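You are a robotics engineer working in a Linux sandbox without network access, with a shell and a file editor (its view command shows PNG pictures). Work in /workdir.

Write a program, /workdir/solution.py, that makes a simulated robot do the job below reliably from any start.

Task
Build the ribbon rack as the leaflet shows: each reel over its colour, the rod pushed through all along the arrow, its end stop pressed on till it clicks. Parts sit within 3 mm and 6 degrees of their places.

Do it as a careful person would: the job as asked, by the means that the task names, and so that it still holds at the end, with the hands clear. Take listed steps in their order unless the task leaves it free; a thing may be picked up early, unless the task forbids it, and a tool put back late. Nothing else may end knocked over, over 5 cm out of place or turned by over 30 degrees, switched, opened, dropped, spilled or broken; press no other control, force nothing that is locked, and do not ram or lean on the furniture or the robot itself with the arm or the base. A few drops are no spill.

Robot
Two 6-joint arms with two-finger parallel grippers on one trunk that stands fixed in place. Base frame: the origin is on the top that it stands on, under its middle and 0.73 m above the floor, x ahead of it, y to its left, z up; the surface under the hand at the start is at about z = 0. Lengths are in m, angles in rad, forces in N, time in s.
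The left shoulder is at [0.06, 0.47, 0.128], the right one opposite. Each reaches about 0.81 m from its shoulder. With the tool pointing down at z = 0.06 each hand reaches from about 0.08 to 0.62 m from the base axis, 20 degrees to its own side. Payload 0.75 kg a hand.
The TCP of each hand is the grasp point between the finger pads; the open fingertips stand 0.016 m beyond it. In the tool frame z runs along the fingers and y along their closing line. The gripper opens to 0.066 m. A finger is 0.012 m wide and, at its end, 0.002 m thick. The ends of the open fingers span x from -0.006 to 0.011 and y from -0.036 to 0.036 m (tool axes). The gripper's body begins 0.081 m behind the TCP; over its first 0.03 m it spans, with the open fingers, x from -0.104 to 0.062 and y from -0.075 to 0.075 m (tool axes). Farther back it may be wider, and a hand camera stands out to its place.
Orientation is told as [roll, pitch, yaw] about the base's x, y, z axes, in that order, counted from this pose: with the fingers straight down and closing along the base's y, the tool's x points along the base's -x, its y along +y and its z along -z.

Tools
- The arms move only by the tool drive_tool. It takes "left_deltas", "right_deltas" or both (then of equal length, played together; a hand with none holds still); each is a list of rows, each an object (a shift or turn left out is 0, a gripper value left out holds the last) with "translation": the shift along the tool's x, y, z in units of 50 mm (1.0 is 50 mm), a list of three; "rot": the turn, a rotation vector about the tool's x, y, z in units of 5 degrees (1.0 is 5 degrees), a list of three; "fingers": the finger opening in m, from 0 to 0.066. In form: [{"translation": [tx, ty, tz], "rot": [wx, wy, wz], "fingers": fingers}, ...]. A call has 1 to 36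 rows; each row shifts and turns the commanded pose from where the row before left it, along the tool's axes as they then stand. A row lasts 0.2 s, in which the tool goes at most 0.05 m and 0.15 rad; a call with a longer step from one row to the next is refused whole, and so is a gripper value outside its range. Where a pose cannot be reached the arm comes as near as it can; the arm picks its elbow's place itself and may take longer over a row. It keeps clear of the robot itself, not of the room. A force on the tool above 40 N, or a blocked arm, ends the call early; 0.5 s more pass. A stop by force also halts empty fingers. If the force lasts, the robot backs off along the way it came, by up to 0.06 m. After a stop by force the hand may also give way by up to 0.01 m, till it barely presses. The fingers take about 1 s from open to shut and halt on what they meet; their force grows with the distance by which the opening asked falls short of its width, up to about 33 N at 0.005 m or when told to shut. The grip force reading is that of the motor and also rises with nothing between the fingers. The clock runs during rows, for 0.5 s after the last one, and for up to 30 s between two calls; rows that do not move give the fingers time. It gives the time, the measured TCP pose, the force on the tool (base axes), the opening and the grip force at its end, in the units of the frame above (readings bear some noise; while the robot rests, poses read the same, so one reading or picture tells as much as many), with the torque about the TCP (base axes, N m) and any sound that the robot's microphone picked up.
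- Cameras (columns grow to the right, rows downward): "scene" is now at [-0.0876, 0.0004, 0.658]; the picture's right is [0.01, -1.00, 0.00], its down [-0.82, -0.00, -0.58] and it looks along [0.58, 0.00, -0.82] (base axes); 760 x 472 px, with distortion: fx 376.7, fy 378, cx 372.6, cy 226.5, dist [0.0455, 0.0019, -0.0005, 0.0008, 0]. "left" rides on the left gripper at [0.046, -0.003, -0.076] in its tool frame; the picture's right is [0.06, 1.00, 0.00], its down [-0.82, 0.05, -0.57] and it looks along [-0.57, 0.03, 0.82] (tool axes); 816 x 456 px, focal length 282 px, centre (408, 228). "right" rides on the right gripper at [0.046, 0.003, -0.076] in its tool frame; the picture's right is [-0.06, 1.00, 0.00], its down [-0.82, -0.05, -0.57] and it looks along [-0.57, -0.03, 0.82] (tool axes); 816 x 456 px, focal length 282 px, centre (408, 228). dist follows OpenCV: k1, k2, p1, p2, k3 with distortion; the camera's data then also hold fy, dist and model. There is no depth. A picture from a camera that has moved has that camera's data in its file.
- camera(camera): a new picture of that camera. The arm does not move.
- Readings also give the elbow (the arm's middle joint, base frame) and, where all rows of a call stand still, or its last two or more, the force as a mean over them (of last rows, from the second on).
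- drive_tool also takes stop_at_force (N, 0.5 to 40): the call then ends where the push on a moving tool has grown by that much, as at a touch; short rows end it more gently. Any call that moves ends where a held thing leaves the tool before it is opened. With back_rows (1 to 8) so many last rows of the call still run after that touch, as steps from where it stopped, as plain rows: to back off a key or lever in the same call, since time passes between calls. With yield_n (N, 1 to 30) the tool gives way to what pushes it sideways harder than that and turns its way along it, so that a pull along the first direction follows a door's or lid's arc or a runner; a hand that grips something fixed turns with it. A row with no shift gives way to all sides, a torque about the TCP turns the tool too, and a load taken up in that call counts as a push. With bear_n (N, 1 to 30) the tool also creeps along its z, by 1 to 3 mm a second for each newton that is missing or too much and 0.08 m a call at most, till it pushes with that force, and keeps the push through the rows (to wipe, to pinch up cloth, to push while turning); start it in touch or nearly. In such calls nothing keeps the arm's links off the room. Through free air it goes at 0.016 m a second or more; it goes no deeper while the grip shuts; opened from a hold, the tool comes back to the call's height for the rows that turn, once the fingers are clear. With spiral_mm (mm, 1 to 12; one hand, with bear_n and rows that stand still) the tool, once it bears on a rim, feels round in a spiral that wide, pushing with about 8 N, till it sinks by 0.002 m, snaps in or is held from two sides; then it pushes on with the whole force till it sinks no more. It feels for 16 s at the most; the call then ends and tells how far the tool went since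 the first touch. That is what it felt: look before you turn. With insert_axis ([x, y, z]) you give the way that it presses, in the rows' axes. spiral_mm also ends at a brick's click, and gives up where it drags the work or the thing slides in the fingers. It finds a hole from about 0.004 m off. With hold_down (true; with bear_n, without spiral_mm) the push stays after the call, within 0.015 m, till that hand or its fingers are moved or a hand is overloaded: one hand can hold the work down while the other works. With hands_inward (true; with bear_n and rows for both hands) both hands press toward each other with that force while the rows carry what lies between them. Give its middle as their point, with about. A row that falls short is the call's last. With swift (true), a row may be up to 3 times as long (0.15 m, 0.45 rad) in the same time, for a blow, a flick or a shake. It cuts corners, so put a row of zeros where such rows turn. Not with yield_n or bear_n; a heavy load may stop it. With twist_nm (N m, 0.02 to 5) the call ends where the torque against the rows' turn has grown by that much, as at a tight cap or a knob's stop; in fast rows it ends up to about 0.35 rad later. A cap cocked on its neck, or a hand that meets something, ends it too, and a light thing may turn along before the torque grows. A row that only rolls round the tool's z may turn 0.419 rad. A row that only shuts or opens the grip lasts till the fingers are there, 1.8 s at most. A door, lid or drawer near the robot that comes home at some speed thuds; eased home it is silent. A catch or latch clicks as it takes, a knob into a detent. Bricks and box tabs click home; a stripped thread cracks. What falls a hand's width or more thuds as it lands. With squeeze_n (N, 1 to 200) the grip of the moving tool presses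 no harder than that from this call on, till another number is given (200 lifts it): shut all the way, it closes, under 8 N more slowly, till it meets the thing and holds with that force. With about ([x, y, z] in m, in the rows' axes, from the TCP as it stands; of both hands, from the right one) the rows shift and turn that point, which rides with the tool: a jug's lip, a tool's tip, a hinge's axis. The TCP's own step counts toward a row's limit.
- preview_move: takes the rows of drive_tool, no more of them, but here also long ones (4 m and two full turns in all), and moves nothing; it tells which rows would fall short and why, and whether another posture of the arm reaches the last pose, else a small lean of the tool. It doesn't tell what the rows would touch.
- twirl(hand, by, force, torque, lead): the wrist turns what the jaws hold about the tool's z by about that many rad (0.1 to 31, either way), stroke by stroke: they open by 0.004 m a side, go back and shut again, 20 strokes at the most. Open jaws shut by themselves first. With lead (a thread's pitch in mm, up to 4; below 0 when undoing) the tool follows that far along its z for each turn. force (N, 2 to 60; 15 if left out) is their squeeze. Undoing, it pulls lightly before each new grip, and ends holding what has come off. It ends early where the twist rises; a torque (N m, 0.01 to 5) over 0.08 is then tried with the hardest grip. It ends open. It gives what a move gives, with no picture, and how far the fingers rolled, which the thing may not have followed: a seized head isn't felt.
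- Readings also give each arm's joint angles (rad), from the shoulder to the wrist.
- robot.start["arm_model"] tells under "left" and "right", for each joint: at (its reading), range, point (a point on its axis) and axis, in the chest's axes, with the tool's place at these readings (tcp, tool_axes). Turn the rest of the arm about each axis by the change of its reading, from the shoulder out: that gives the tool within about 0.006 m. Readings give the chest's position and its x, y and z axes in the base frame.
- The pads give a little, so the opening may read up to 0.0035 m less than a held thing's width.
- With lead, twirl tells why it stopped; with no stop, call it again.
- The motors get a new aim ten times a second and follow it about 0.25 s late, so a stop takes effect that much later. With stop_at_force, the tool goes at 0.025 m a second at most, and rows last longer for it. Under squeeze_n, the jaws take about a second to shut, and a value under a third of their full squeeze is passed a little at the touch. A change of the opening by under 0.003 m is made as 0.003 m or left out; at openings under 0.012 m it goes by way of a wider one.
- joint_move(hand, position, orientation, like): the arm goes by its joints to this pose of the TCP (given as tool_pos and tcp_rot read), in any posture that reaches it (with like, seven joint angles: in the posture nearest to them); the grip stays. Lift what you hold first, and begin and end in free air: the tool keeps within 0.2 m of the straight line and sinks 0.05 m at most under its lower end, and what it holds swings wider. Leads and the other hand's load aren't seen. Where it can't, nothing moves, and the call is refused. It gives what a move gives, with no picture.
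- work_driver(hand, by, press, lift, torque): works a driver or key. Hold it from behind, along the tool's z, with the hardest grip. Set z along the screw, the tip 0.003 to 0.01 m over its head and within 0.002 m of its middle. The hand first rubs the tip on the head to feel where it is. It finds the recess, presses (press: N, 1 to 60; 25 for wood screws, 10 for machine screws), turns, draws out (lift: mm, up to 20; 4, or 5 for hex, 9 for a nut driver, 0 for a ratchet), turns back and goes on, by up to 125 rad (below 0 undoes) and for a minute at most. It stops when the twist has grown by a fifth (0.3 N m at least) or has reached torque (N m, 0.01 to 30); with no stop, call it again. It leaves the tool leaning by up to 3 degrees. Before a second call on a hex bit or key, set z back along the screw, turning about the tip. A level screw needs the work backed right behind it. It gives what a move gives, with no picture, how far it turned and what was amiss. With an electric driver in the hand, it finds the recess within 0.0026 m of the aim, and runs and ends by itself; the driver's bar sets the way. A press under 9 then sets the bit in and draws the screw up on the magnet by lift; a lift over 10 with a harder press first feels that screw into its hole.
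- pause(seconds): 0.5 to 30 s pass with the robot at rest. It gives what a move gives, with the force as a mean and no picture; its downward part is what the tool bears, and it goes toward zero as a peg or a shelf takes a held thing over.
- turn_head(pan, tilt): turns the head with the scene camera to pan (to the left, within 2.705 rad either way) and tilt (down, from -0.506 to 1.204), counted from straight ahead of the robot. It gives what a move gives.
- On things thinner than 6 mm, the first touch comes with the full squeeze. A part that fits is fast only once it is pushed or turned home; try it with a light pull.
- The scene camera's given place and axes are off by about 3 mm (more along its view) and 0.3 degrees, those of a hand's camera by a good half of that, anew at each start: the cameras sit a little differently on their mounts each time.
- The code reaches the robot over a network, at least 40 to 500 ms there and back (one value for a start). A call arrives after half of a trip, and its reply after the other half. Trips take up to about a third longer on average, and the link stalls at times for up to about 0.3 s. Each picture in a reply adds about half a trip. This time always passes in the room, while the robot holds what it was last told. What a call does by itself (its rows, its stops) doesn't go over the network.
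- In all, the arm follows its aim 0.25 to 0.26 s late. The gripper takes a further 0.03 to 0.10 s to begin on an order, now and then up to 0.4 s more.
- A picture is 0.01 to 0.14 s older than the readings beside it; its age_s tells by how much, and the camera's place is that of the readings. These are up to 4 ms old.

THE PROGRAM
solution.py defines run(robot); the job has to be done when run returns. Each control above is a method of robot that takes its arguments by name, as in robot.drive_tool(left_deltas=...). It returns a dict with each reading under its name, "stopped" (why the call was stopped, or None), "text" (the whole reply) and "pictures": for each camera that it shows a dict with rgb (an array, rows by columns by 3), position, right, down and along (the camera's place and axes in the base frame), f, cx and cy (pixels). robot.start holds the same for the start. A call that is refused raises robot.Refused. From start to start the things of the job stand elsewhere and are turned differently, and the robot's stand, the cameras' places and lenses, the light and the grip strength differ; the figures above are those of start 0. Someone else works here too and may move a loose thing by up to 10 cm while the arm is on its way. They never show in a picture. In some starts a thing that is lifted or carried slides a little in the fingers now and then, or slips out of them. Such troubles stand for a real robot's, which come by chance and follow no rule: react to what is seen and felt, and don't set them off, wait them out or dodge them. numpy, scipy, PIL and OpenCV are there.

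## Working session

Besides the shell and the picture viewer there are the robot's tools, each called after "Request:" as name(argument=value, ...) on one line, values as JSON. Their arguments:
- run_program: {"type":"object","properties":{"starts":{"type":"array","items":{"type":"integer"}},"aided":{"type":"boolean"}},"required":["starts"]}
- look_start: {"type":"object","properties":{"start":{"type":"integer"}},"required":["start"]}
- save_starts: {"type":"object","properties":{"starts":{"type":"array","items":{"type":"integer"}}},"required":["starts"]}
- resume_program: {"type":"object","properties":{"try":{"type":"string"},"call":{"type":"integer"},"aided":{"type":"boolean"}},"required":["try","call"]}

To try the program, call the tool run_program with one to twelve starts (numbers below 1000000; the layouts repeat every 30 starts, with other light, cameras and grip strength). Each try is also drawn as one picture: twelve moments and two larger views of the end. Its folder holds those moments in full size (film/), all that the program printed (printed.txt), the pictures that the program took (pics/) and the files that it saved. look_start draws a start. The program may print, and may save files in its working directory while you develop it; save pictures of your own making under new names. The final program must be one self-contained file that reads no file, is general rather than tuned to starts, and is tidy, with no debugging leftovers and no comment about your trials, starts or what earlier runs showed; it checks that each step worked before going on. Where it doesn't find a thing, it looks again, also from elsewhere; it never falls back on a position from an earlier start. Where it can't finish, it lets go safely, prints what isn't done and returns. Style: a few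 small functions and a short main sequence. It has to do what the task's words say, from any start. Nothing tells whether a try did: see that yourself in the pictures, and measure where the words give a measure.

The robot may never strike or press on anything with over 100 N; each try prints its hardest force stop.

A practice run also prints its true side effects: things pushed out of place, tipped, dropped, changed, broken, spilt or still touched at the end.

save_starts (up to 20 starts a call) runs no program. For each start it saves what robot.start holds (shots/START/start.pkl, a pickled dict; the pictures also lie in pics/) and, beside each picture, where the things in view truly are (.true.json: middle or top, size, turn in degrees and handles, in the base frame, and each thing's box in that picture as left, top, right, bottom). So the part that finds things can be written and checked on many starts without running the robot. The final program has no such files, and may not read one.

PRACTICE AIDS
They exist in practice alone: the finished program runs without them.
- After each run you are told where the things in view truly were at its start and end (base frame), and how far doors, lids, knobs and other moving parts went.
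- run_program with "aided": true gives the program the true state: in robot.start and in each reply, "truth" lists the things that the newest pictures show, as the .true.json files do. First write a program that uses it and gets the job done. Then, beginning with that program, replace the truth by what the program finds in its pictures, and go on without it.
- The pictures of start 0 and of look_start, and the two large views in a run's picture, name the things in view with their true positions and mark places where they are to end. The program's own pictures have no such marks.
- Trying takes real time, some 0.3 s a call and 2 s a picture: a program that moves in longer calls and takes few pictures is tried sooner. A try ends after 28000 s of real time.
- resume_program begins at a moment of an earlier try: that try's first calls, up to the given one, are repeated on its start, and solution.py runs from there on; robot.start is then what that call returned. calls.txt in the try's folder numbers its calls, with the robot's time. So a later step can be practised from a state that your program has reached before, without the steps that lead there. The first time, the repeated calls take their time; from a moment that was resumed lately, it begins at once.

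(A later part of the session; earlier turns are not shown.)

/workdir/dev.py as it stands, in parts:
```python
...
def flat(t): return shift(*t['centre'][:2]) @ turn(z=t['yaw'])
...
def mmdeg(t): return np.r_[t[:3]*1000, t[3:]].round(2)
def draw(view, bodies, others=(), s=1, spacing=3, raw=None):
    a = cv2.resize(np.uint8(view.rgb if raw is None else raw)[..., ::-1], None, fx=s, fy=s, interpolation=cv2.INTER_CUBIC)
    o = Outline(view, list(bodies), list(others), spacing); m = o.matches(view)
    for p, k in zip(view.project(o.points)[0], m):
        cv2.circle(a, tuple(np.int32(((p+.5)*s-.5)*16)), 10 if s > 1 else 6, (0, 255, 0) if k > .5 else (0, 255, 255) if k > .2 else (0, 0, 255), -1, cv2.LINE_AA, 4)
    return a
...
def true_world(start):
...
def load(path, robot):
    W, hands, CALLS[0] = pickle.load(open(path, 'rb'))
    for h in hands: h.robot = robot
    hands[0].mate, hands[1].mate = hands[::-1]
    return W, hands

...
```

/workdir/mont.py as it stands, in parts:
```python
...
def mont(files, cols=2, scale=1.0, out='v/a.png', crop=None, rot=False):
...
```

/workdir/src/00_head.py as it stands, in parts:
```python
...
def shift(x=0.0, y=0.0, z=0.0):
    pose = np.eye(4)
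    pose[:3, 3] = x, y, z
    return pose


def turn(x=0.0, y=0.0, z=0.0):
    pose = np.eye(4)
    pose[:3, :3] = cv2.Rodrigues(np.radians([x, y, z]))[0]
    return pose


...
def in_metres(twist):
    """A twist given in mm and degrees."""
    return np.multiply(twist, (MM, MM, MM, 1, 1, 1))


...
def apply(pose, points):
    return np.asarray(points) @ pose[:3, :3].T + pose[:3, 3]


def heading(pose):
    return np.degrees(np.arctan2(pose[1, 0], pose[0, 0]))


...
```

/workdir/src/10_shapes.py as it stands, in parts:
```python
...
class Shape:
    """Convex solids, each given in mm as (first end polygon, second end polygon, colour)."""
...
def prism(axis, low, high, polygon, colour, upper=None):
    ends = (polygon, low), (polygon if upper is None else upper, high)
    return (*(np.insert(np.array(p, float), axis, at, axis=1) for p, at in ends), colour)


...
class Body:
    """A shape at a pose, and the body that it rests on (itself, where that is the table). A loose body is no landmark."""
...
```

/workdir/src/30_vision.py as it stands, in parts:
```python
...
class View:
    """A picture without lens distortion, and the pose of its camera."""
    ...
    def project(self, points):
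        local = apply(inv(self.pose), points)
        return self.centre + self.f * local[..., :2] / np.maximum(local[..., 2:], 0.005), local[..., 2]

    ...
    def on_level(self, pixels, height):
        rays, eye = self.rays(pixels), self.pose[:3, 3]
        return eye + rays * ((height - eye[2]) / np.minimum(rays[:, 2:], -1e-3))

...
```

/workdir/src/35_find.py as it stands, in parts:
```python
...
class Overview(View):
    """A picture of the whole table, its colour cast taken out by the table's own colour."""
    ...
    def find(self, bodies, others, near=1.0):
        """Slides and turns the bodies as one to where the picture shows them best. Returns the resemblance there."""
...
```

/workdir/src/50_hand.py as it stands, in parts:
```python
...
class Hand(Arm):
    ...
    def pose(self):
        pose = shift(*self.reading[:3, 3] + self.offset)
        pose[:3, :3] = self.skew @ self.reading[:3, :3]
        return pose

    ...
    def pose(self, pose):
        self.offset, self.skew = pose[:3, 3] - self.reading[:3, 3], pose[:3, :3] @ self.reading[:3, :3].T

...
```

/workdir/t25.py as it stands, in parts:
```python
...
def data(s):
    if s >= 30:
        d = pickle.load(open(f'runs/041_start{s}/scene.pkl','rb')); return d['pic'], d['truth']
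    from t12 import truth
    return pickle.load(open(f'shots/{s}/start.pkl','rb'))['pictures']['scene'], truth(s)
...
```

View /workdir/start0/pics/000_scene.png

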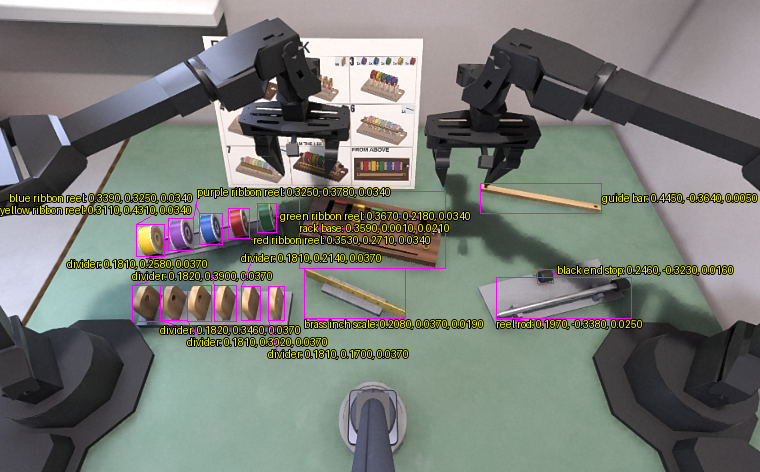

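```bash
cd /workdir; cat solution.py; cat runs/044_start62/log.txt | tail -50; cat runs/044_start62/printed.txt | tail; python3 - <<'E'
import json,glob
for s in range(30):
    fs=glob.glob('shots/%d/pics/*scene.true.json'%s)
    if not fs: continue
    T=json.load(open(fs[0])); T=T if isinstance(T,list) else T.get('things',T)
    d={t['name']:t for t in T}
    f=lambda n: ('%.3f %.3f %4.0f'%(*d[n]['centre'][:2],d[n].get('yaw',0))) if n in d else '-'
    print(s,'base',f('rack base'),'| rod',f('reel rod'),'| bar',f('guide bar'),'| scale',f('brass inch scale'))
E
```

```text
import sys; sys.path.insert(0,'/workdir')
from dev import *
def run(robot):
    robot = Counted(robot); t0 = time.time()
    K, hands = load('/workdir/runs/042_start62/rod.state', robot); base = K.base; L, R = hands; rod = K.rod; sc = K.scale
    def tell(n, name, h):
        T = things(robot.camera(camera='scene')); t = T.get(name, [None])[0]
        if t: print(n, h.reply['time'], 'F', h.reply[h.side+'_finger_force'], 'w', h.opening, 'rel', (apply(inv(h.pose), t['centre'])*1000).round(), t['foot_top_z'], t['tilt'])
    def trial(h, part, name, ways, up, opening, **o):
        support = part.on; way = best_way(h, part, ways); home = way.taken_as
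        grasp(h, part, way, 25, **o); h.feel(step(z=up) @ h.pose, pace=.003); tell('up', name, h)
        for i in range(2):
            h.take(robot.pause(seconds=25)); tell('  pause', name, h)
        h.sink(h.carrying(home)); let_go(h, support, opening); part.pose = home
    for x in (-50, -75):
        print('rod', x); trial(R, rod, 'reel rod', round_ways(rod.pose, rod.pose, step(x), (30,), (12,), (0,), width=9.8), 7, 24)
    R.park(); L.grip(66)
    for x, d in ((-60, 16), (-75, 20), (-85, 16)):
        print('scale', x, d); trial(L, sc, 'brass inch scale', [Way(0, step(x, 0, 30) @ tips_below(15, d), 3, sc.pose @ a, sc.pose @ a) for a in FLIPS], 7, 14, gap=14)
 WAY right 11.48 0.00 0.00 9.80 [8.0, -1.0, 141.0, 44.0, 45.0, -116.0] [8.0, -1.0, 141.0, 44.0, 45.0, -116.0]
  sight right rod tray 0.76 371 [4.0 -0.3 1.1 -3.7 2.1 1.3]
  sight right rod tray 0.74 386 [-0.2 0.7 -0.1 -0.3 0.0 -0.2]
  measure right rod 0.68 179 [-0.1 0.3 0.0 -0.0 0.7 0.3]
  [d000_pick call 415]
   settle 0 [1.1 2.0 1.5 -0.1 0.2 0.4]
   settle 1 [-1.8 -1.2 0.1 0.1 -0.0 -0.7]
  at part [0.2 1.0 0.8 0.1 -0.0 0.4]
  hold 9.00 [-0.2 0.0 -0.6 0.0 0.0 0.0]
 WAY right 7.30 0.00 0.00 9.80 [-0.0, -2.0, 142.0, 42.0, 49.0, -121.0] [-0.0, -2.0, 142.0, 42.0, 49.0, -121.0]
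  sight right rod tray 0.70 378 [3.2 -1.5 -0.0 1.6 -0.4 -0.8]
  sight right rod tray 0.73 383 [-0.2 0.4 -0.3 -0.1 0.1 -0.1]
  measure right rod 0.69 204 [0.1 -0.1 -0.1 -0.2 -0.0 -0.1]
  [d001_pick call 437]
   settle 0 [-0.1 1.7 -0.1 0.2 0.0 0.0]
   settle 1 [0.2 -0.4 -1.1 -0.2 0.0 -0.1]
time: 846.9
left_tool_pos: [0.3324, 0.0786, 0.154]
left_tcp_rot: [-0.007, -0.346, 0.072]
left_contact_force: [0.9, 0.5, -0.3]
left_torque: [0.01, 0.03, 0.02]
left_gripper_width: 0.0324
left_finger_force: 0.0
left_joint angles: [1.093, 0.316, 0.0, 1.433, -0.328, 1.262, 1.243]
left_elbow: [0.129, 0.33
    ~~~~~~~~~~~^^^^^^^^^^^^^^^^^^^^^^^^^^^^^^^^^^^^^^^^^^^^^^^^^^^^^^^^^^^^^^^^^^^^^^^^^^^^^^^^^^^^^^^^
  File "/workdir/src/40_arm.py", line 124, in follow
    self.play_out(aims, **options)
    ~~~~~~~~~~~~~^^^^^^^^^^^^^^^^^
  File "/workdir/dev.py", line 61, in play_out
    try: _play(self, aims, **o)
         ~~~~~^^^^^^^^^^^^^^^^^
  File "/workdir/src/40_arm.py", line 93, in play_out
    raise Trouble(f"the {self.side} arm was stopped: {self.reply['stopped'] or 'out of reach'}")
dev.Trouble: the right arm was stopped: stopped in row 5 (right hand): the force on the tool passed its limit at 48 N (the readings are from after the stop); the commanded pose is now the measured one
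0 base 0.359 0.001 -104 | rod 0.197 -0.338   15 | bar 0.445 -0.364   76 | scale 0.208 0.037 -114
1 base 0.373 -0.045  -83 | rod 0.241 -0.403   15 | bar 0.444 -0.345   75 | scale 0.223 -0.062  -71
2 base 0.318 -0.002  -86 | rod 0.239 -0.293    0 | bar 0.476 -0.357  110 | scale 0.179 -0.011  -87
3 base 0.393 -0.060 -118 | rod 0.259 -0.370  -13 | bar 0.522 -0.415  -33 | scale 0.199 -0.016  -83
4 base 0.398 -0.056  -75 | rod 0.231 -0.362  -15 | bar 0.505 -0.412  -98 | scale 0.223 -0.114  -66
5 base 0.393 -0.003 -114 | rod 0.174 -0.290    5 | bar 0.408 -0.372  -95 | scale 0.208 -0.027  -86
6 base 0.344 -0.059  -96 | rod 0.216 -0.407    2 | bar 0.522 -0.377 -160 | scale 0.199 -0.089 -114
7 base 0.394 -0.045  -79 | rod 0.211 -0.332   -7 | bar 0.439 -0.282   -9 | scale 0.199 -0.081 -126
8 base 0.371 -0.037  -84 | rod 0.159 -0.249    6 | bar 0.326 -0.376  -81 | scale 0.228 0.013 -120
9 base 0.389 -0.055 -102 | rod 0.207 -0.382    0 | bar 0.483 -0.430  -98 | scale 0.240 -0.108  -75
10 base 0.345 0.006 -113 | rod 0.243 -0.315   -8 | bar 0.491 -0.363  -73 | scale 0.157 -0.046  -89
11 base 0.408 -0.035  -96 | rod 0.241 -0.373   15 | bar 0.538 -0.445  -37 | scale 0.239 -0.045 -120
12 base 0.380 -0.042  101 | rod 0.188 -0.351   -2 | bar 0.384 -0.376   99 | scale 0.222 -0.102  -93
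13 base 0.360 -0.012  -80 | rod 0.210 -0.338   -9 | bar 0.494 -0.400  158 | scale 0.215 0.028 -102
14 base 0.277 -0.065  105 | rod 0.187 -0.406    8 | bar 0.371 -0.366  -80 | scale 0.106 -0.058 -108
15 base 0.330 -0.013  -69 | rod 0.214 -0.336   24 | bar 0.361 -0.317  -95 | scale 0.170 0.013  -69
16 base 0.354 -0.062 -104 | rod 0.277 -0.380   10 | bar 0.471 -0.387  121 | scale 0.169 -0.016 -125
17 base 0.363 -0.056  -83 | rod 0.212 -0.382   27 | bar 0.483 -0.461  158 | scale 0.232 -0.046  -73
18 base 0.375 -0.071  -91 | rod 0.251 -0.399   15 | bar 0.531 -0.392 -129 | scale 0.205 -0.072  -91
19 base 0.394 -0.017  -97 | rod 0.177 -0.313   16 | bar 0.380 -0.305  -62 | scale 0.247 -0.038  -69
20 base 0.389 0.006  -90 | rod 0.154 -0.213  -24 | bar 0.476 -0.259   19 | scale 0.198 0.023 -126
21 base 0.342 -0.054  -90 | rod 0.238 -0.393   17 | bar 0.042 -0.217  -97 | scale 0.227 -0.090  -98
22 base 0.366 -0.049  -89 | rod 0.209 -0.354   23 | bar 0.573 -0.397    2 | scale 0.228 -0.084  -88
23 base 0.342 0.007  -94 | rod 0.240 -0.341    6 | bar 0.385 -0.378   86 | scale 0.201 -0.055  -96
24 base 0.285 -0.033  -94 | rod 0.134 -0.246   -1 | bar 0.351 -0.398  -25 | scale 0.125 0.031  -63
25 base 0.383 -0.038 -105 | rod 0.258 -0.401   -1 | bar 0.458 -0.476   26 | scale 0.231 -0.007  -64
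26 base 0.403 -0.052  -96 | rod 0.286 -0.360   -8 | bar 0.484 -0.374 -100 | scale 0.230 -0.033 -115
27 base 0.353 -0.002  -84 | rod 0.277 -0.337   12 | bar 0.464 -0.398   99 | scale 0.227 -0.036  -88
28 base 0.373 -0.035  -83 | rod 0.290 -0.386    2 | bar 0.518 -0.424  109 | scale 0.245 -0.104  -70
29 base 0.359 -0.062  -88 | rod 0.182 -0.381    0 | bar 0.415 -0.377   95 | scale 0.219 -0.040  -82
```

```bash
cd /workdir; for s in 60 61 62 63; do ls -l --time-style=full-iso runs/042_start$s | awk '{print $7,$9}' | sort | sed -n '2p;3p;$p'; grep SAVED runs/042_start$s/log.txt; done; head -c 1500 runs/042_start61/calls.txt; nproc; free -g; ls shots/12/pics; python3 mont.py shots/12/pics/000_scene.png shots/14/pics/000_scene.png shots/3/pics/000_scene.png shots/21/pics/000_scene.png -c 2
```

```text
00:00:00.000000000 calls.txt
00:00:00.000000000 film.png
11:19:53.979618972 film
SAVED dividers after call 5 time 3.80
00:00:00.000000000 calls.txt
00:00:00.000000000 film.png
11:33:08.035583312 film
SAVED dividers after call 5 time 3.40
SAVED reels after call 274 time 480.90
SAVED rod after call 505 time 867.40
00:00:00.000000000 calls.txt
00:00:00.000000000 film.png
11:25:47.643603090 film
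SAVED dividers after call 5 time 4.00
SAVED reels after call 239 time 439.00
SAVED rod after call 407 time 747.90
00:00:00.000000000 calls.txt
00:00:00.000000000 film.png
11:24:23.243606880 film
SAVED dividers after call 5 time 3.40
SAVED reels after call 251 time 407.60
SAVED rod after call 413 time 648.90
1 1.7 s joint_move
2 1.9 s camera
3 3.4 s joint_move
4 3.5 s camera
5 4.0 s camera
6 35.3 s drive_tool
7 35.4 s preview_move
8 35.5 s preview_move
9 36.6 s drive_tool
10 44.5 s drive_tool
11 45.7 s drive_tool
12 45.8 s camera
13 47.9 s drive_tool
14 48.0 s camera
15 49.4 s drive_tool
16 51.8 s drive_tool
17 54.2 s drive_tool
18 55.3 s drive_tool
19 56.7 s drive_tool
20 58.1 s drive_tool
21 66.0 s drive_tool
22 67.6 s drive_tool
23 67.8 s camera
24 70.1 s drive_tool
25 70.2 s camera
26 73.2 s drive_tool
27 75.8 s drive_tool
28 77.7 s drive_tool
29 78.6 s drive_tool
30 81.0 s drive_tool
31 81.1 s camera
32 82.5 s drive_tool
33 84.2 s drive_tool
34 85.2 s drive_tool
35 85.3 s camera
36 91.1 s drive_tool
37 92.4 s drive_tool
38 92.5 s preview_move
39 92.7 s preview_move
40 93.7 s drive_tool
41 98.3 s drive_tool
42 98.5 s camera
43 100.4 s drive_tool
44 100.5 s camera
45 102.0 s drive_tool
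46 104.4 s drive_tool
47 107.1 s drive_tool
48 109.5 s drive_tool
49 110.6 s drive_tool
50 112.0 s drive_tool
51 113.5 s drive_tool
52 115.9 s drive_tool
53 116.1 s camera
54 118.2 s drive_tool
55 118.3 s camera
56 121.0 s drive_tool
57 123.7 s drive_tool
58 125.5 s drive_tool
59 127.9 s drive_tool
60 128.1 s camera
61 129.4 s drive_tool
62 131.1 s drive_tool
63 132.1 s drive_tool
64 132.2 s camera
65 137.2 s drive_tool
66 138.1 s drive_tool
67 138.2 s preview_move
68 138.3 s preview_move
69 139.4 s drive_tool
70 147.3 s drive_tool
71 148.7 s drive_tool
72 148.8 s camera
73 150.4 s drive_tool
742
               total        used        free      shared  buff/cache   available
Mem:               3           0           3           0           0           3
Swap:              0           0           0
000_left.json
000_left.png
000_left.true.json
000_right.json
000_right.png
000_right.true.json
000_scene.json
000_scene.png
000_scene.true.json
```

View /workdir/v/a.png

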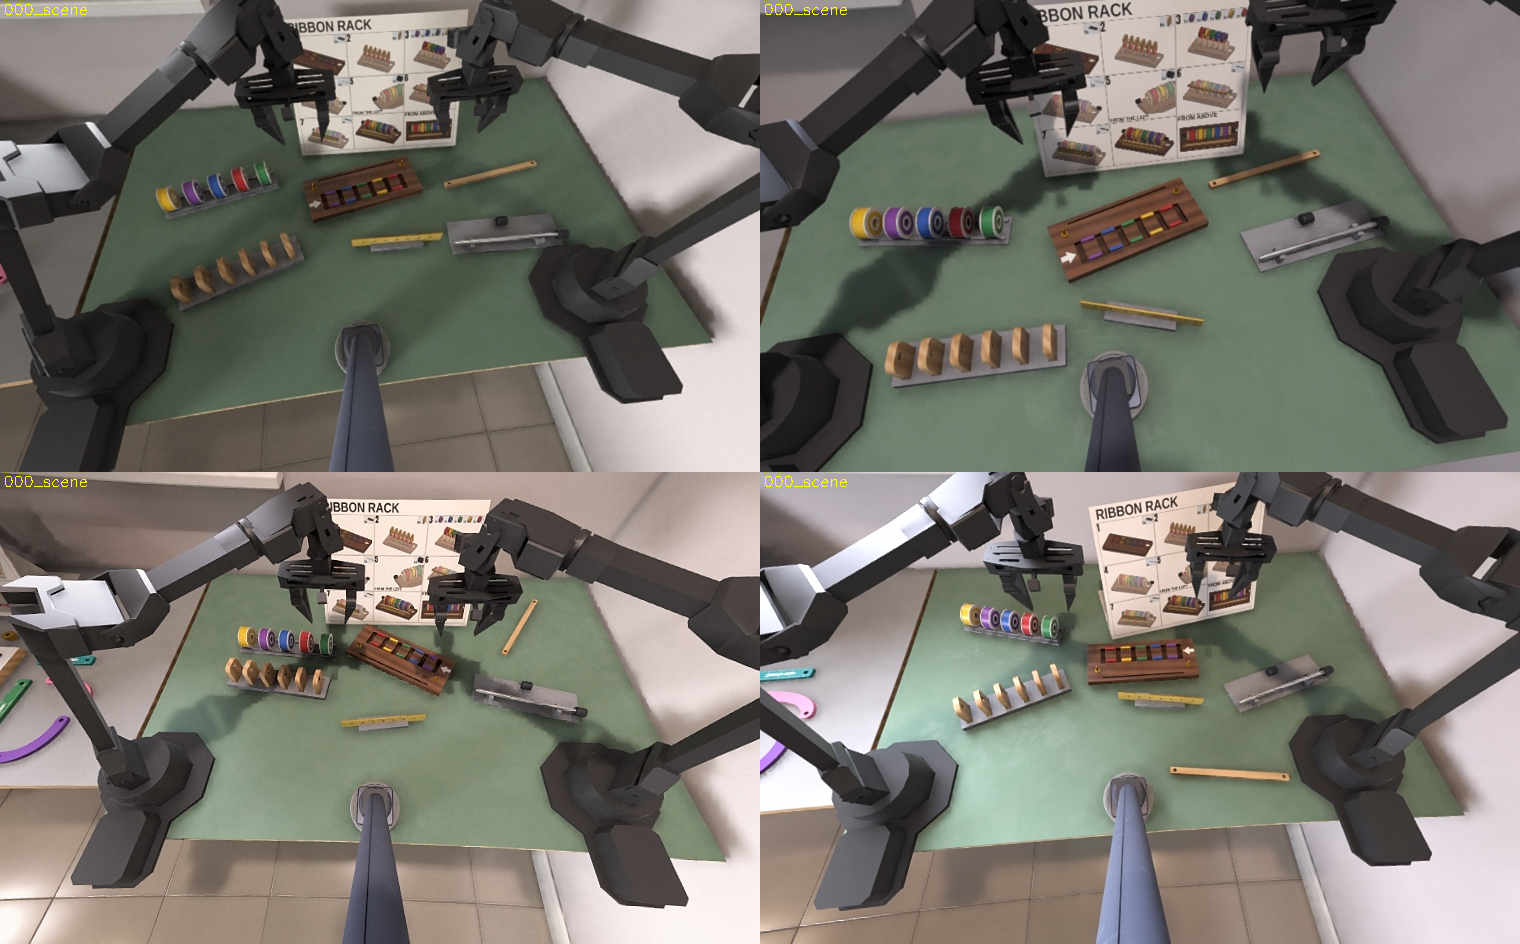

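```bash
cd /workdir; cat t25.py | head -30; python3 - <<'E'
from dev import *
from scipy.optimize import least_squares
for s,px in ((12,[(302,156),(456,146),None,None]),(14,[(287,176),(483,153),None,None]),(3,[(327,153),(486,153),(329,28),(491,28)]),(21,[(349,166),(494,135),(329,36),None])):
    st=pickle.load(open('shots/%d/start.pkl'%s,'rb')); pic=st['pictures']['scene']; v=View(pic)
    K=np.array([[pic['f'],0,pic['cx']],[0,pic['fy'],pic['cy']],[0,0,1]])
    und=lambda p: cv2.undistortPoints(np.float64([[p]]),K,np.array(pic['dist']))[0,0]*v.f+v.centre
    a,b=v.on_level(np.array([und(p) for p in px[:2]]),0.003)
    T=json.load(open('shots/%d/pics/000_scene.true.json'%s)); T=T if isinstance(T,list) else T.get('things',T)
    B=flat([t for t in T if t['name']=='rack base'][0])
    print(s,a,b,norm(a-b),'in rack',apply(inv(B),[a,b])*1000, [t['name'] for t in T if 'lea' in t['name']])
    if px[2]:
        u=(b-a)/norm(b-a); n=np.array([-u[1],u[0],0])
        r=least_squares(lambda x: v.project(a+n*x[0]+[0,0,x[1]])[0]-und(px[2]),[0,.2]); print('  back,height',r.x)
E
```

```text
from dev import *
import dev
def data(s):
    if s >= 30:
        d = pickle.load(open(f'runs/041_start{s}/scene.pkl','rb')); return d['pic'], d['truth']
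    from t12 import truth
    return pickle.load(open(f'shots/{s}/start.pkl','rb'))['pictures']['scene'], truth(s)
if __name__ == '__main__':
  for s in map(int, sys.argv[1:]):
    pic, tr = data(s); W = true_world({'truth': tr}); v = Overview(pic); print('start', s)
    for name in ('base', 'divider tray', 'rod tray', 'scale tray', 'bar', *RIBBONS):
        t0 = time.time(); b = W[name]; true = b.pose
        group = [b] + [o for o in W.values() if o.on is b and o is not b]
        move_bodies(group, np.eye(4), to_twist(shift(0.3, 0, true[2, 3]) @ inv(true)))
        sc = v.find(group, [])
        note(name, sc, between(true, b.pose), '%.1fs' % (time.time()-t0))
12 [0.515 0.106 0.003] [ 0.496 -0.318  0.003] 0.4243022047736419 in rack [[ 119.71  -160.973    3.   ]
 [-292.813  -61.69     3.   ]] []
14 [0.427 0.083 0.003] [ 0.422 -0.331  0.003] 0.41467838482677455 in rack [[ 104.282 -183.583    3.   ]
 [-294.762  -70.791    3.   ]] []
3 [0.522 0.151 0.003] [ 0.529 -0.328  0.003] 0.47943461635130946 in rack [[-247.154   14.757    3.   ]
 [ 172.807  246.036    3.   ]] []
  back,height [0.367 0.156]
21 [0.43  0.028 0.003] [ 0.514 -0.399  0.003] 0.43441158771652805 in rack [[-81.656  87.736   3.   ]
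 [344.564 171.703   3.   ]] []
  back,height [0.078 0.298]
```

```bash
cd /workdir; cat t27.py; ls runs/042_start60/pics | head -8; cat > t30.py <<'E'
from dev import *
from t25 import data
import dev
dev.note=lambda *a: None
def leaflet(w=210,h=298,b=78): return Shape([prism(0, -w, w, [(0, 0), (4, 0), (b+4, h), (b, h)], (215, 208, 200))])
ims=[]
for s in map(int, sys.argv[1:]):
    pic, tr = data(s); v = Overview(pic); t0=time.time()
    b = Body('leaflet', leaflet(), np.eye(4))
    sc = v.find([b], [])
    print(s, sc, b.pose[:3,3], heading(b.pose), '%.1fs' % (time.time()-t0))
    ims.append(draw(v,[b]))
mont(ims,3,0.8)
E
python3 t30.py 30 31 32 33 34 35 36 37 38 39
```

```text
from t25 import *
import dev
for s in map(int, sys.argv[1:]):
    pic, tr = data(s); v = Overview(pic); K = Kit(); t0 = time.time(); T = things({'truth': tr})
    log = []; dev.note = lambda *a: log.append(a)
    ok = [K.locate(v, b) for b in K if b.on is b]
    out = []
    for name, b in [('rack base', K.base), ('guide bar', K.bar), ('divider', K.dividers[0]), ('reel rod', K.rod), ('brass inch scale', K.scale)] + [(r.name + ' ribbon reel', r) for r in K.reels[::4]]:
        if name not in T: continue
        t = min(T[name], key=lambda t: norm(b.pose[:2, 3] - t['centre'][:2]))
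        m = 360 if name in ('rack base', 'reel rod') else 180; dy = (heading(b.pose) - t['yaw'] - (90 if 'reel' in name else 0) + m/2) % m - m/2
        out.append('%s %.0f,%.0f,%.1f' % (name[:5], *(b.pose[:2, 3] - t['centre'][:2])*1000, dy))
    print(s, ''.join(str(int(o)) for o in ok), ' '.join('%.2f' % max(a[3:]) for a in log if len(a) > 3), '|', ' | '.join(out), ''.join(r.name[0] for r in K.reels), '%.0fs' % (time.time()-t0), flush=True)
000_left.json
000_left.png
000_right.json
000_right.png
000_scene.json
000_scene.png
002_left.json
002_left.png
30 0.76395035 [ 0.684 -0.32   0.   ] -89.02077170737032 21.4s
31 0.6968341 [ 0.698 -0.367 -0.   ] 78.66255164310968 21.3s
32 0.7072877 [ 0.691 -0.417 -0.   ] 90.92114456563229 24.2s
33 0.6859746 [0.741 0.378 0.   ] -90.45884011225584 23.9s
34 0.70432097 [ 0.738  0.351 -0.   ] 85.87418119593822 23.0s
35 0.7379638 [0.74  0.453 0.   ] -89.62291326403907 24.3s
36 0.73313874 [ 0.688 -0.426  0.   ] 83.75442497011413 21.8s
37 0.6867147 [0.746 0.301 0.   ] -89.15933543686205 18.2s
38 0.6964089 [ 0.752 -0.583  0.   ] -75.64411580721188 18.9s
39 0.7469579 [0.746 0.432 0.   ] -90.10384679208293 21.8s
```

View /workdir/v/a.png

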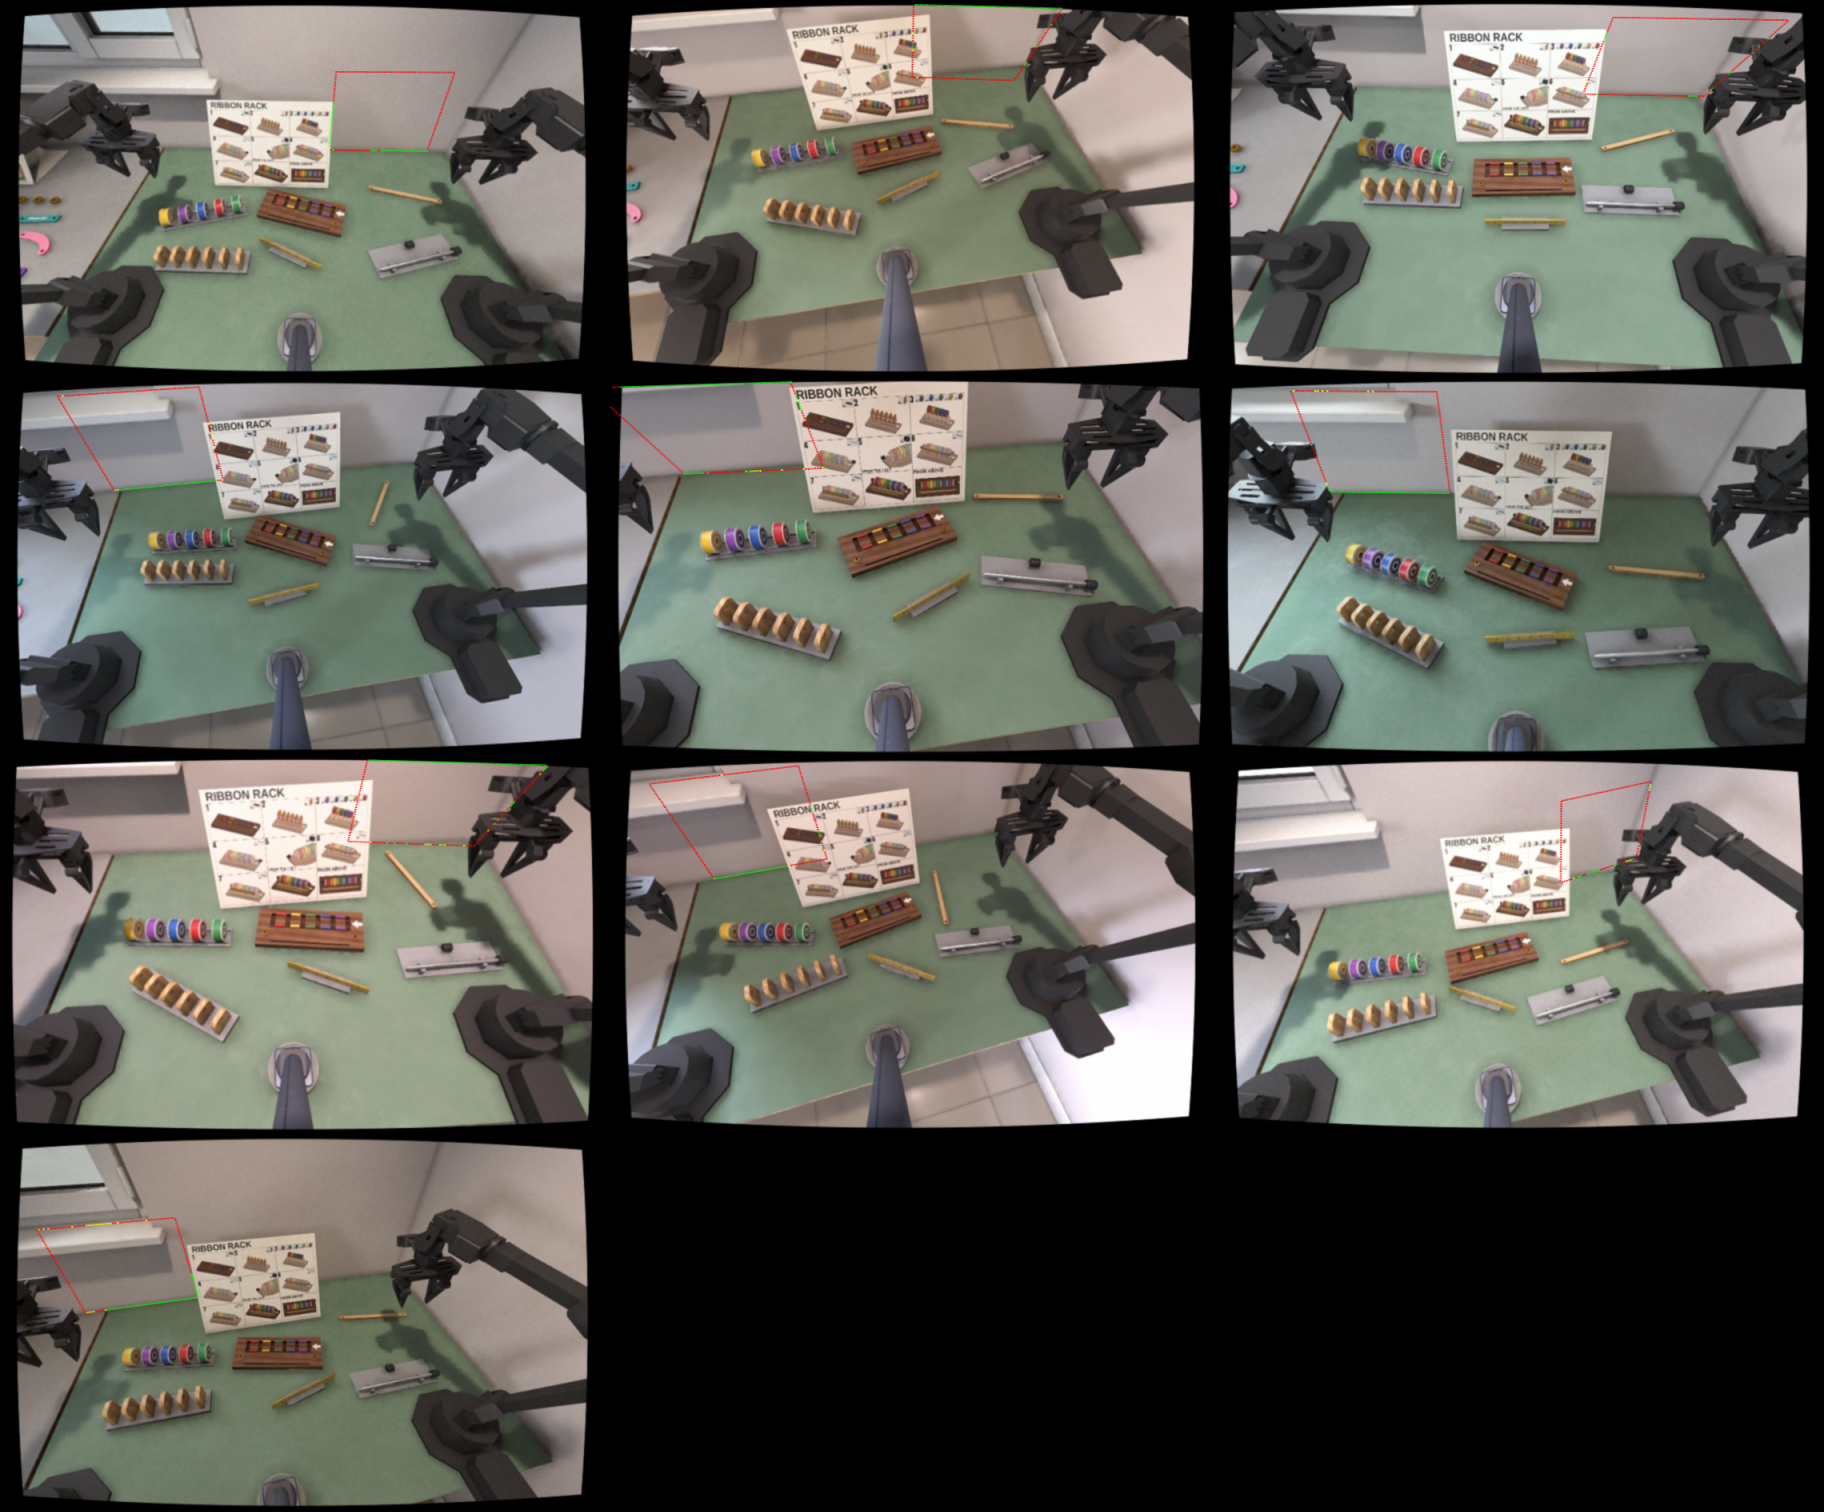

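```bash
cd /workdir; cat > t30.py <<'E'
from dev import *
from t25 import data
import dev
dev.note=lambda *a: None
def leaflet(w=210,h=298,b=78): return Shape([prism(0, -w, w, [(0, 0), (4, 0), (b+4, h), (b, h)], (225, 215, 200))])
ims=[]
for s in map(int, sys.argv[1:]):
    pic, tr = data(s); v = Overview(pic); t0=time.time(); W = true_world({'truth': tr})
    b = Body('leaflet', leaflet(), shift(W['base'].pose[0,3]+.13, W['base'].pose[1,3]) @ turn(z=-90))
    r = fit(v, [b], list(W.values()), b.pose, in_metres((90,35,.01,.01,.01,8)))
    r2 = fit(v, [b], list(W.values()), b.pose, in_metres((20,8,.01,4,.01,2)))
    print(s, '%.2f %.2f' % (r[0], r2[0]), mmdeg(r[2]), mmdeg(r2[2]), '%.1fs' % (time.time()-t0))
    ims.append(draw(v,[b])[:260,150:650])
mont(ims,3,1)
E
python3 t30.py 30 31 32 33 34 35 36 37 38 39
```

```text
30 0.39 0.51 [-118.44  -19.73   -0.     -0.     -0.     -0.13] [ 0.3  -0.03  0.   -2.95  0.   -0.01] 0.8s
31 0.44 0.41 [-53.58   8.53   0.    -0.    -0.     2.11] [ 0.31 -0.12  0.   -1.83  0.   -0.01] 0.8s
32 0.42 0.42 [ 4.04 13.61  0.   -0.    0.    3.66] [ 0.07 -0.12  0.   -0.79  0.    0.  ] 0.8s
33 0.48 0.47 [-9.21 -0.11 -0.    0.    0.   -0.43] [-0.08  0.16 -0.    0.29  0.   -0.01] 0.9s
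34 0.49 0.52 [-10.87   3.99   0.    -0.     0.    -1.45] [-0.17 -0.14 -0.   -1.53 -0.    0.08] 0.8s
35 0.40 0.50 [23.66 -0.92  0.   -0.    0.   -0.29] [-0.16 -0.11 -0.   -2.32  0.    0.03] 0.7s
36 0.32 0.37 [-36.23 -24.35  -0.    -0.     0.     2.82] [-0.61  0.02 -0.   -7.09  0.    0.  ] 0.8s
37 0.47 0.48 [-24.89  -0.45   0.    -0.     0.     1.49] [-0.21 -0.31  0.   -0.75  0.   -0.01] 0.8s
38 0.38 0.40 [97.56 10.79 -0.   -0.    0.   -2.25] [-0.09  0.02  0.   -2.65 -0.   -0.  ] 0.7s
39 0.48 0.50 [-27.8   17.13   0.    -0.    -0.    -1.07] [-0.16 -0.12  0.   -1.88 -0.   -0.06] 0.6s
```

View /workdir/v/a.png

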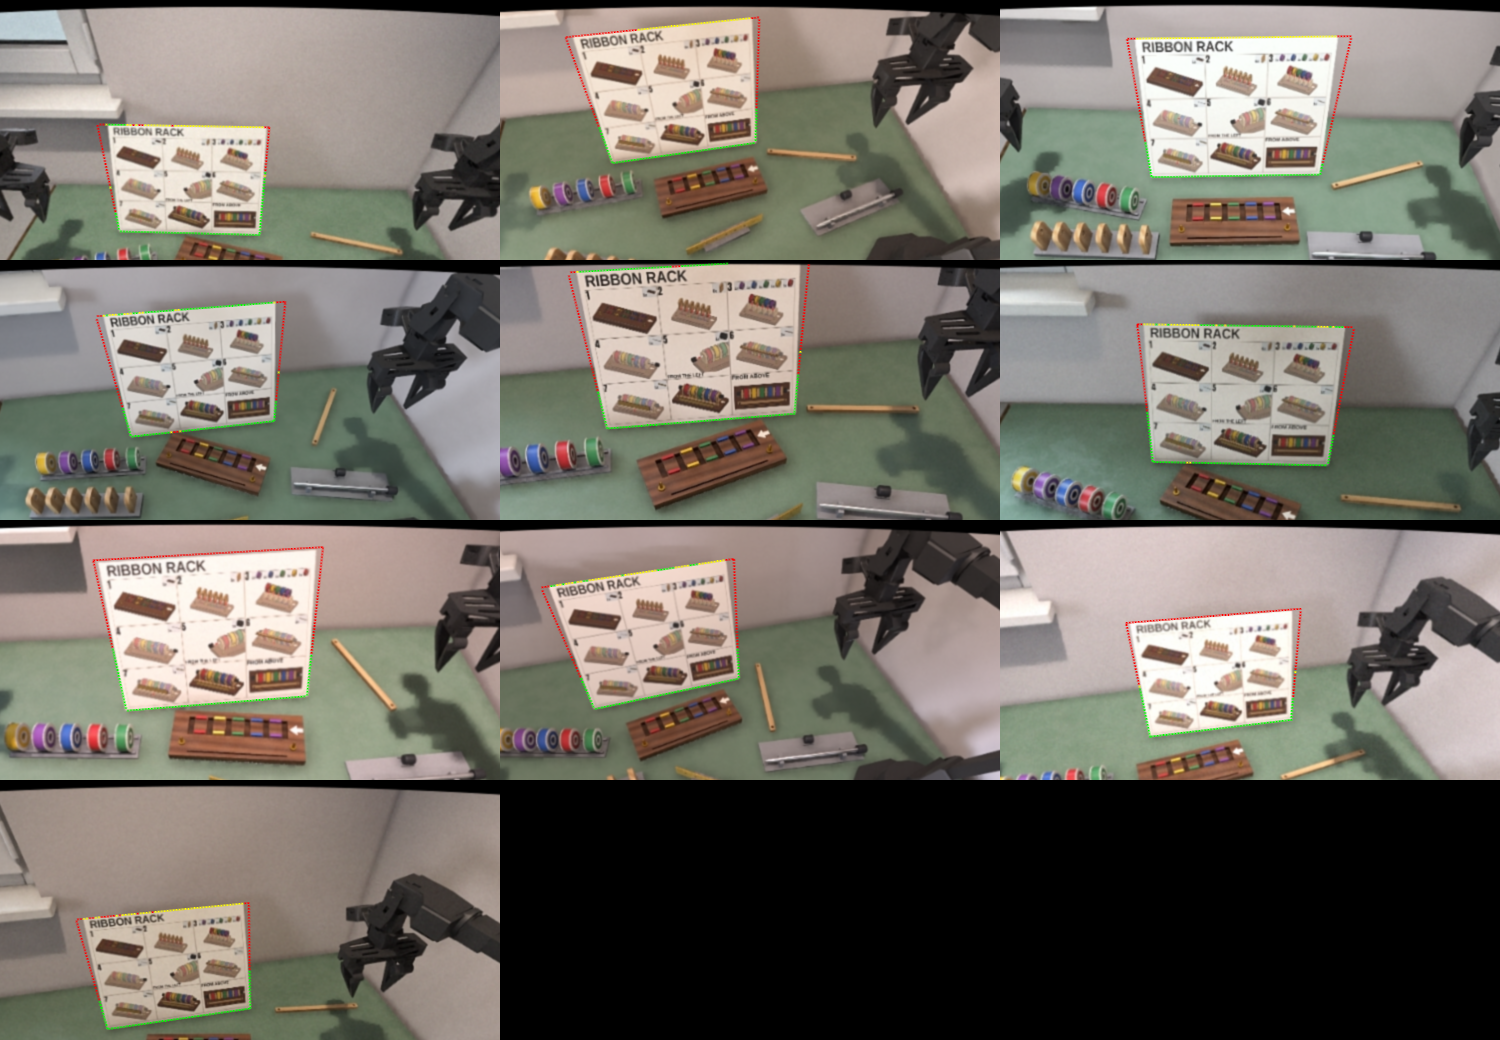

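```bash
cd /workdir; cat > t30.py <<'E'
from dev import *
from t25 import data
import dev
dev.note=lambda *a: None
def leaflet(w=210,h=298,b=78): return Shape([prism(0, -w, w, [(0, 0), (4, 0), (b+4, h), (b, h)], (225, 215, 200))])
D=[(Overview(p), true_world({'truth': t})) for p,t in map(data, range(30,40))]
for w,h,b in ((210,285,100),(210,279,105),(210,275,115),(210,270,125),(210,265,135),(208,275,115),(212,275,115),(210,280,120)):
    out=[]
    for v,W in D:
        B = Body('leaflet', leaflet(w,h,b), shift(W['base'].pose[0,3]+.13, W['base'].pose[1,3]) @ turn(z=-90))
        out.append(fit(v, [B], list(W.values()), B.pose, in_metres((90,35,.01,.01,.01,8)))[0])
    print(w,h,b,np.round(out,2),np.mean(out))
E
python3 t30.py
```

```text
210 285 100 [0.42 0.37 0.45 0.53 0.44 0.37 0.35 0.51 0.42 0.5 ] 0.43747512
210 279 105 [0.46 0.41 0.35 0.41 0.45 0.39 0.37 0.45 0.46 0.48] 0.42132562
210 275 115 [0.47 0.45 0.38 0.45 0.48 0.42 0.4  0.47 0.45 0.5 ] 0.44659624
210 270 125 [0.5  0.47 0.48 0.52 0.54 0.49 0.43 0.51 0.47 0.55] 0.4951517
210 265 135 [0.55 0.49 0.59 0.61 0.57 0.51 0.45 0.55 0.48 0.55] 0.533666
208 275 115 [0.49 0.44 0.44 0.49 0.48 0.42 0.41 0.49 0.46 0.54] 0.46665707
212 275 115 [0.44 0.42 0.36 0.38 0.42 0.38 0.35 0.41 0.42 0.46] 0.4030161
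210 280 120 [0.57 0.49 0.38 0.43 0.64 0.58 0.44 0.59 0.46 0.58] 0.51491344
```

```bash
cd /workdir; sed -i 's/^for w,h,b in .*/for w,h,b in ((210,260,145),(210,265,145),(210,270,135),(210,270,145),(210,275,130),(208,270,130),(208,265,135),(208,275,125),(209,270,135)):/' t30.py; python3 t30.py; cat t12.py; cat t23.py | head -60
```

```text
210 260 145 [0.62 0.47 0.61 0.61 0.46 0.4  0.42 0.53 0.47 0.55] 0.5144503
210 265 145 [0.67 0.53 0.5  0.71 0.57 0.65 0.48 0.69 0.49 0.65] 0.5936824
210 270 135 [0.63 0.54 0.51 0.7  0.7  0.66 0.48 0.69 0.48 0.65] 0.6056229
210 270 145 [0.55 0.44 0.49 0.54 0.55 0.51 0.44 0.53 0.46 0.54] 0.50580853
210 275 130 [0.6  0.52 0.44 0.48 0.7  0.63 0.43 0.64 0.47 0.64] 0.5560566
208 270 130 [0.62 0.37 0.6  0.71 0.5  0.44 0.42 0.65 0.44 0.62] 0.53665197
208 265 135 [0.5  0.36 0.62 0.57 0.45 0.44 0.36 0.44 0.41 0.46] 0.4607535
208 275 125 [0.6  0.46 0.57 0.68 0.61 0.56 0.45 0.66 0.46 0.63] 0.5684437
209 270 135 [0.66 0.49 0.54 0.71 0.63 0.62 0.45 0.68 0.49 0.65] 0.5916284
from dev import *
class Rb: pass
def truth(s):
    tr=json.load(open(glob.glob(f'shots/{s}/pics/*scene.true.json')[0]))
    return tr if isinstance(tr,list) else tr.get('things',tr)
if __name__=='__main__':
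  for s in range(30):
    st=pickle.load(open(f'shots/{s}/start.pkl','rb')); rb=Rb(); rb.start=st
    T=things({'truth':truth(s)}); base=flat(T['rack base'][0]); rev=heading(base)>0
    if rev: base=base@turn(z=180)
    out=[]
    for side,yaw in (('left',0),('right',180)):
        A=Arm(rb,side); row=[]
        for x in (-100,-60,-20,20,60,100):
            seat=base@shift(x*MM,(-1 if rev else 1)*ROW*MM,0.002)
            best=[min(A.room(seat@shift(z=h)@shift(z=.03)@turn(z=yaw)@turn(y=p)@DOWN) for h in (0,.075)) for p in (0,-15,-30)]
            row.append('/'.join('%d'%max(b,0) for b in best))
        out.append(' '.join('%8s'%r for r in row))
    A=Arm(rb,'left'); D=sorted(T['divider'],key=lambda t:-t['centre'][1]); d=flat(D[0]); 
    if abs(heading(d)+90)>90: d=d@turn(z=180)
    pk='/'.join('%d'%min(A.room(d@shift(z=h+.036)@turn(y=p)@DOWN) for h in (0,.075)) for p in (0,-15,-30))
    print('%2d'%s, '%4d'%heading(base), out[0][:45], '|', out[1][9:36], '|', len(D), d[:2,3].round(2), '%d'%heading(d), pk)
from t18 import *
import json, glob as G
def views(run, side):
    out=[]
    for f in sorted(G.glob(f'runs/{run}/pics/*_{side}.png')):
        j=json.load(open(f[:-4]+'.json')); j['rgb']=cv2.imread(f)[...,::-1]; v=View(j); v.raw=np.float32(j['rgb']); v.file=f; out.append(v)
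    return out
def placed(run, state, side):
    W,hands,_=pickle.load(open(state,'rb')); h=[x for x in hands if x.side==side][0]
    S=[s for s in pickle.load(open(f'runs/{run}/sights.pkl','rb')) if s[0]==side]; out=[]
    for v in views(run, side):
        r=v.pose@inv(h.mount)
        m=[s for s in S if norm(s[2][:3,3]-r[:3,3])<1e-6]
        if m: v.pose=m[0][3]@h.eye; v.support=m[0][1]; out.append(v)
    return W,out
if __name__=='__main__':
    W,V=placed('033_start19','runs/033_start19/rod.state','right')
    V=[v for v in V if v.support=='rod tray']; print([v.file for v in V])
    f=W['rod tray'].pose@step(0,-51,0)
    out=[ortho(v, f@step(-11)@turn(z=-90)@turn(x=90), (-20,20),(-5,35),12) for v in (V[1],V[3])]
    out.append(ortho(V[3], f@step(z=8), (-25,15),(-20,20),12))
    cv2.imwrite('v/a.png',np.hstack(out))
```

```bash
cd /workdir; grep -n -v settle runs/042_start60/log.txt | tail -52; ls runs/042_start60/*.jpg | tail -16 | head -8
```

```text
88:PLAN divider [('left', 16, 20)]
89: WAY left 16.00 0.00 0.00 12 [-49.0, 11.0, 121.0, -17.0, 63.0, 141.0] [-63.0, 53.0, 53.0, 17.0, 62.0, -56.0]
90:  sight left divider tray 0.62 533 [0.2 -2.1 0.6 1.8 0.8 -1.5]
91:  sight left divider tray 0.65 520 [-0.1 0.3 0.1 -0.1 0.4 0.1]
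92:  measure left divider 0.73 117 [0.3 0.3 -0.1 -0.1 -0.2 -0.2]
93:  [d013_pick call 101]
95:  at part [0.1 -0.1 0.2 -0.1 -0.0 0.1]
96:  hold 10.80 [-0.0 -0.3 0.7 0.1 -0.0 0.0]
97:  sight left base 0.80 1006 [-1.4 -1.3 -0.2 1.6 0.2 -0.2]
98:  measure left divider 0.63 80 [-0.1 -0.1 -0.0 0.2 0.1 -0.0]
99:  sight left base 0.80 881 [0.2 -0.0 -0.0 -0.1 0.1 -0.0]
100:  measure left divider 0.61 80 [0.0 -0.1 -0.0 0.2 0.0 0.0]
101:  [d014_above call 112]
104:  sight left base 0.84 754 [0.0 -0.3 0.0 0.3 -0.0 0.0]
105:  measure left divider 0.72 66 [-0.1 -0.1 0.0 -0.2 0.2 -0.0]
106:  [d015_in call 118]
107: INSERT divider 0 [0.4 1.2 9.7 0.6 0.0 -0.1] [  5.3 -12.    6.4]
108:  sight left base 0.80 959 [-0.3 0.3 0.3 -0.2 -0.0 -0.0]
109:  measure left divider 0.66 82 [0.1 -0.3 -0.0 -0.2 0.0 0.0]
110:  [d016_above call 121]
112:  sight left base 0.82 911 [0.2 -0.5 -0.3 0.2 0.1 -0.0]
113:  measure left divider 0.36 83 [-0.0 -0.1 -0.0 -0.1 -0.1 0.0]
114:  [d017_in call 126]
115: INSERT divider 1 [0.3 6.7 12.8 1.2 -1.0 0.3] [  8.3 -13.4   7.3]
116:  sight left base 0.78 950 [0.1 0.4 0.2 -0.2 -0.0 -0.0]
117:  measure left divider 0.48 83 [0.1 -0.0 -0.0 -0.2 -0.4 0.0]
118:  [d018_above call 129]
121:  sight left base 0.81 836 [-0.1 -0.4 -0.1 0.2 -0.0 -0.0]
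122:  measure left divider 0.35 83 [-0.1 0.0 -0.0 -0.1 -0.2 -0.0]
123:  [d019_in call 135]
124: INSERT divider 2 [0.9 2.9 12.1 1.0 -0.7 -0.1] [ 2.7 -7.2 11.4]
125:  sight left base 0.78 954 [0.0 0.3 -0.1 -0.2 -0.0 -0.0]
126:  measure left divider 0.45 83 [0.0 0.1 -0.0 -0.1 -0.2 -0.0]
127:  [d020_above call 138]
129:  sight left base 0.83 820 [-0.1 -0.2 0.2 0.2 -0.0 -0.0]
130:  measure left divider 0.38 80 [-0.0 -0.1 -0.0 -0.0 -0.1 -0.0]
131:  [d021_in call 143]
132: INSERT divider 3 [1.0 3.0 11.7 0.6 -1.0 -0.1] [ 4.9 -9.7  9.3]
133:  sight left base 0.78 892 [0.3 0.1 0.0 -0.3 0.0 0.0]
134:  measure left divider 0.42 83 [0.1 -0.0 -0.0 -0.0 -0.1 0.0]
135:  [d022_above call 146]
137:  sight left base 0.80 821 [-0.2 -0.3 -0.2 0.2 -0.1 -0.0]
138:  measure left divider 0.41 68 [-0.0 -0.1 -0.0 -0.0 -0.2 0.0]
139:  [d023_in call 151]
140: INSERT divider 4 [0.7 4.1 9.4 0.7 -0.9 0.5] [  6.9 -12.4   6.7]
141:  sight left base 0.78 927 [0.1 0.4 0.2 -0.2 -0.0 -0.0]
142:  measure left divider 0.36 83 [0.0 -0.1 -0.0 0.0 0.0 0.0]
143:  [d024_above call 154]
147:  sight left base 0.81 791 [-0.1 -0.4 -0.0 0.2 0.1 -0.0]
148:  measure left divider 0.38 64 [0.2 -0.1 -0.0 -0.0 -0.2 0.0]
149:  [d025_in call 161]
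150: INSERT divider 5 [1.1 3.4 7.5 0.8 -0.7 0.1] [  7.1 -14.5   3.6]
runs/042_start60/d010_above.jpg
runs/042_start60/d011_in.jpg
runs/042_start60/d012_seated.jpg
runs/042_start60/d013_pick.jpg
runs/042_start60/d014_above.jpg
runs/042_start60/d015_in.jpg
runs/042_start60/d016_above.jpg
runs/042_start60/d017_in.jpg
```

```bash
cd /workdir; R=runs/042_start60; python3 mont.py $R/d013_pick.jpg $R/d014_above.jpg $R/d015_in.jpg $R/d016_above.jpg $R/d017_in.jpg $R/d024_above.jpg -c 3 -k 240 60 580 380 -s 1.8; ls $R/*.state $R/*.pkl
```

```text
runs/042_start60/dividers.state
runs/042_start60/log.pkl
runs/042_start60/sights.pkl
```

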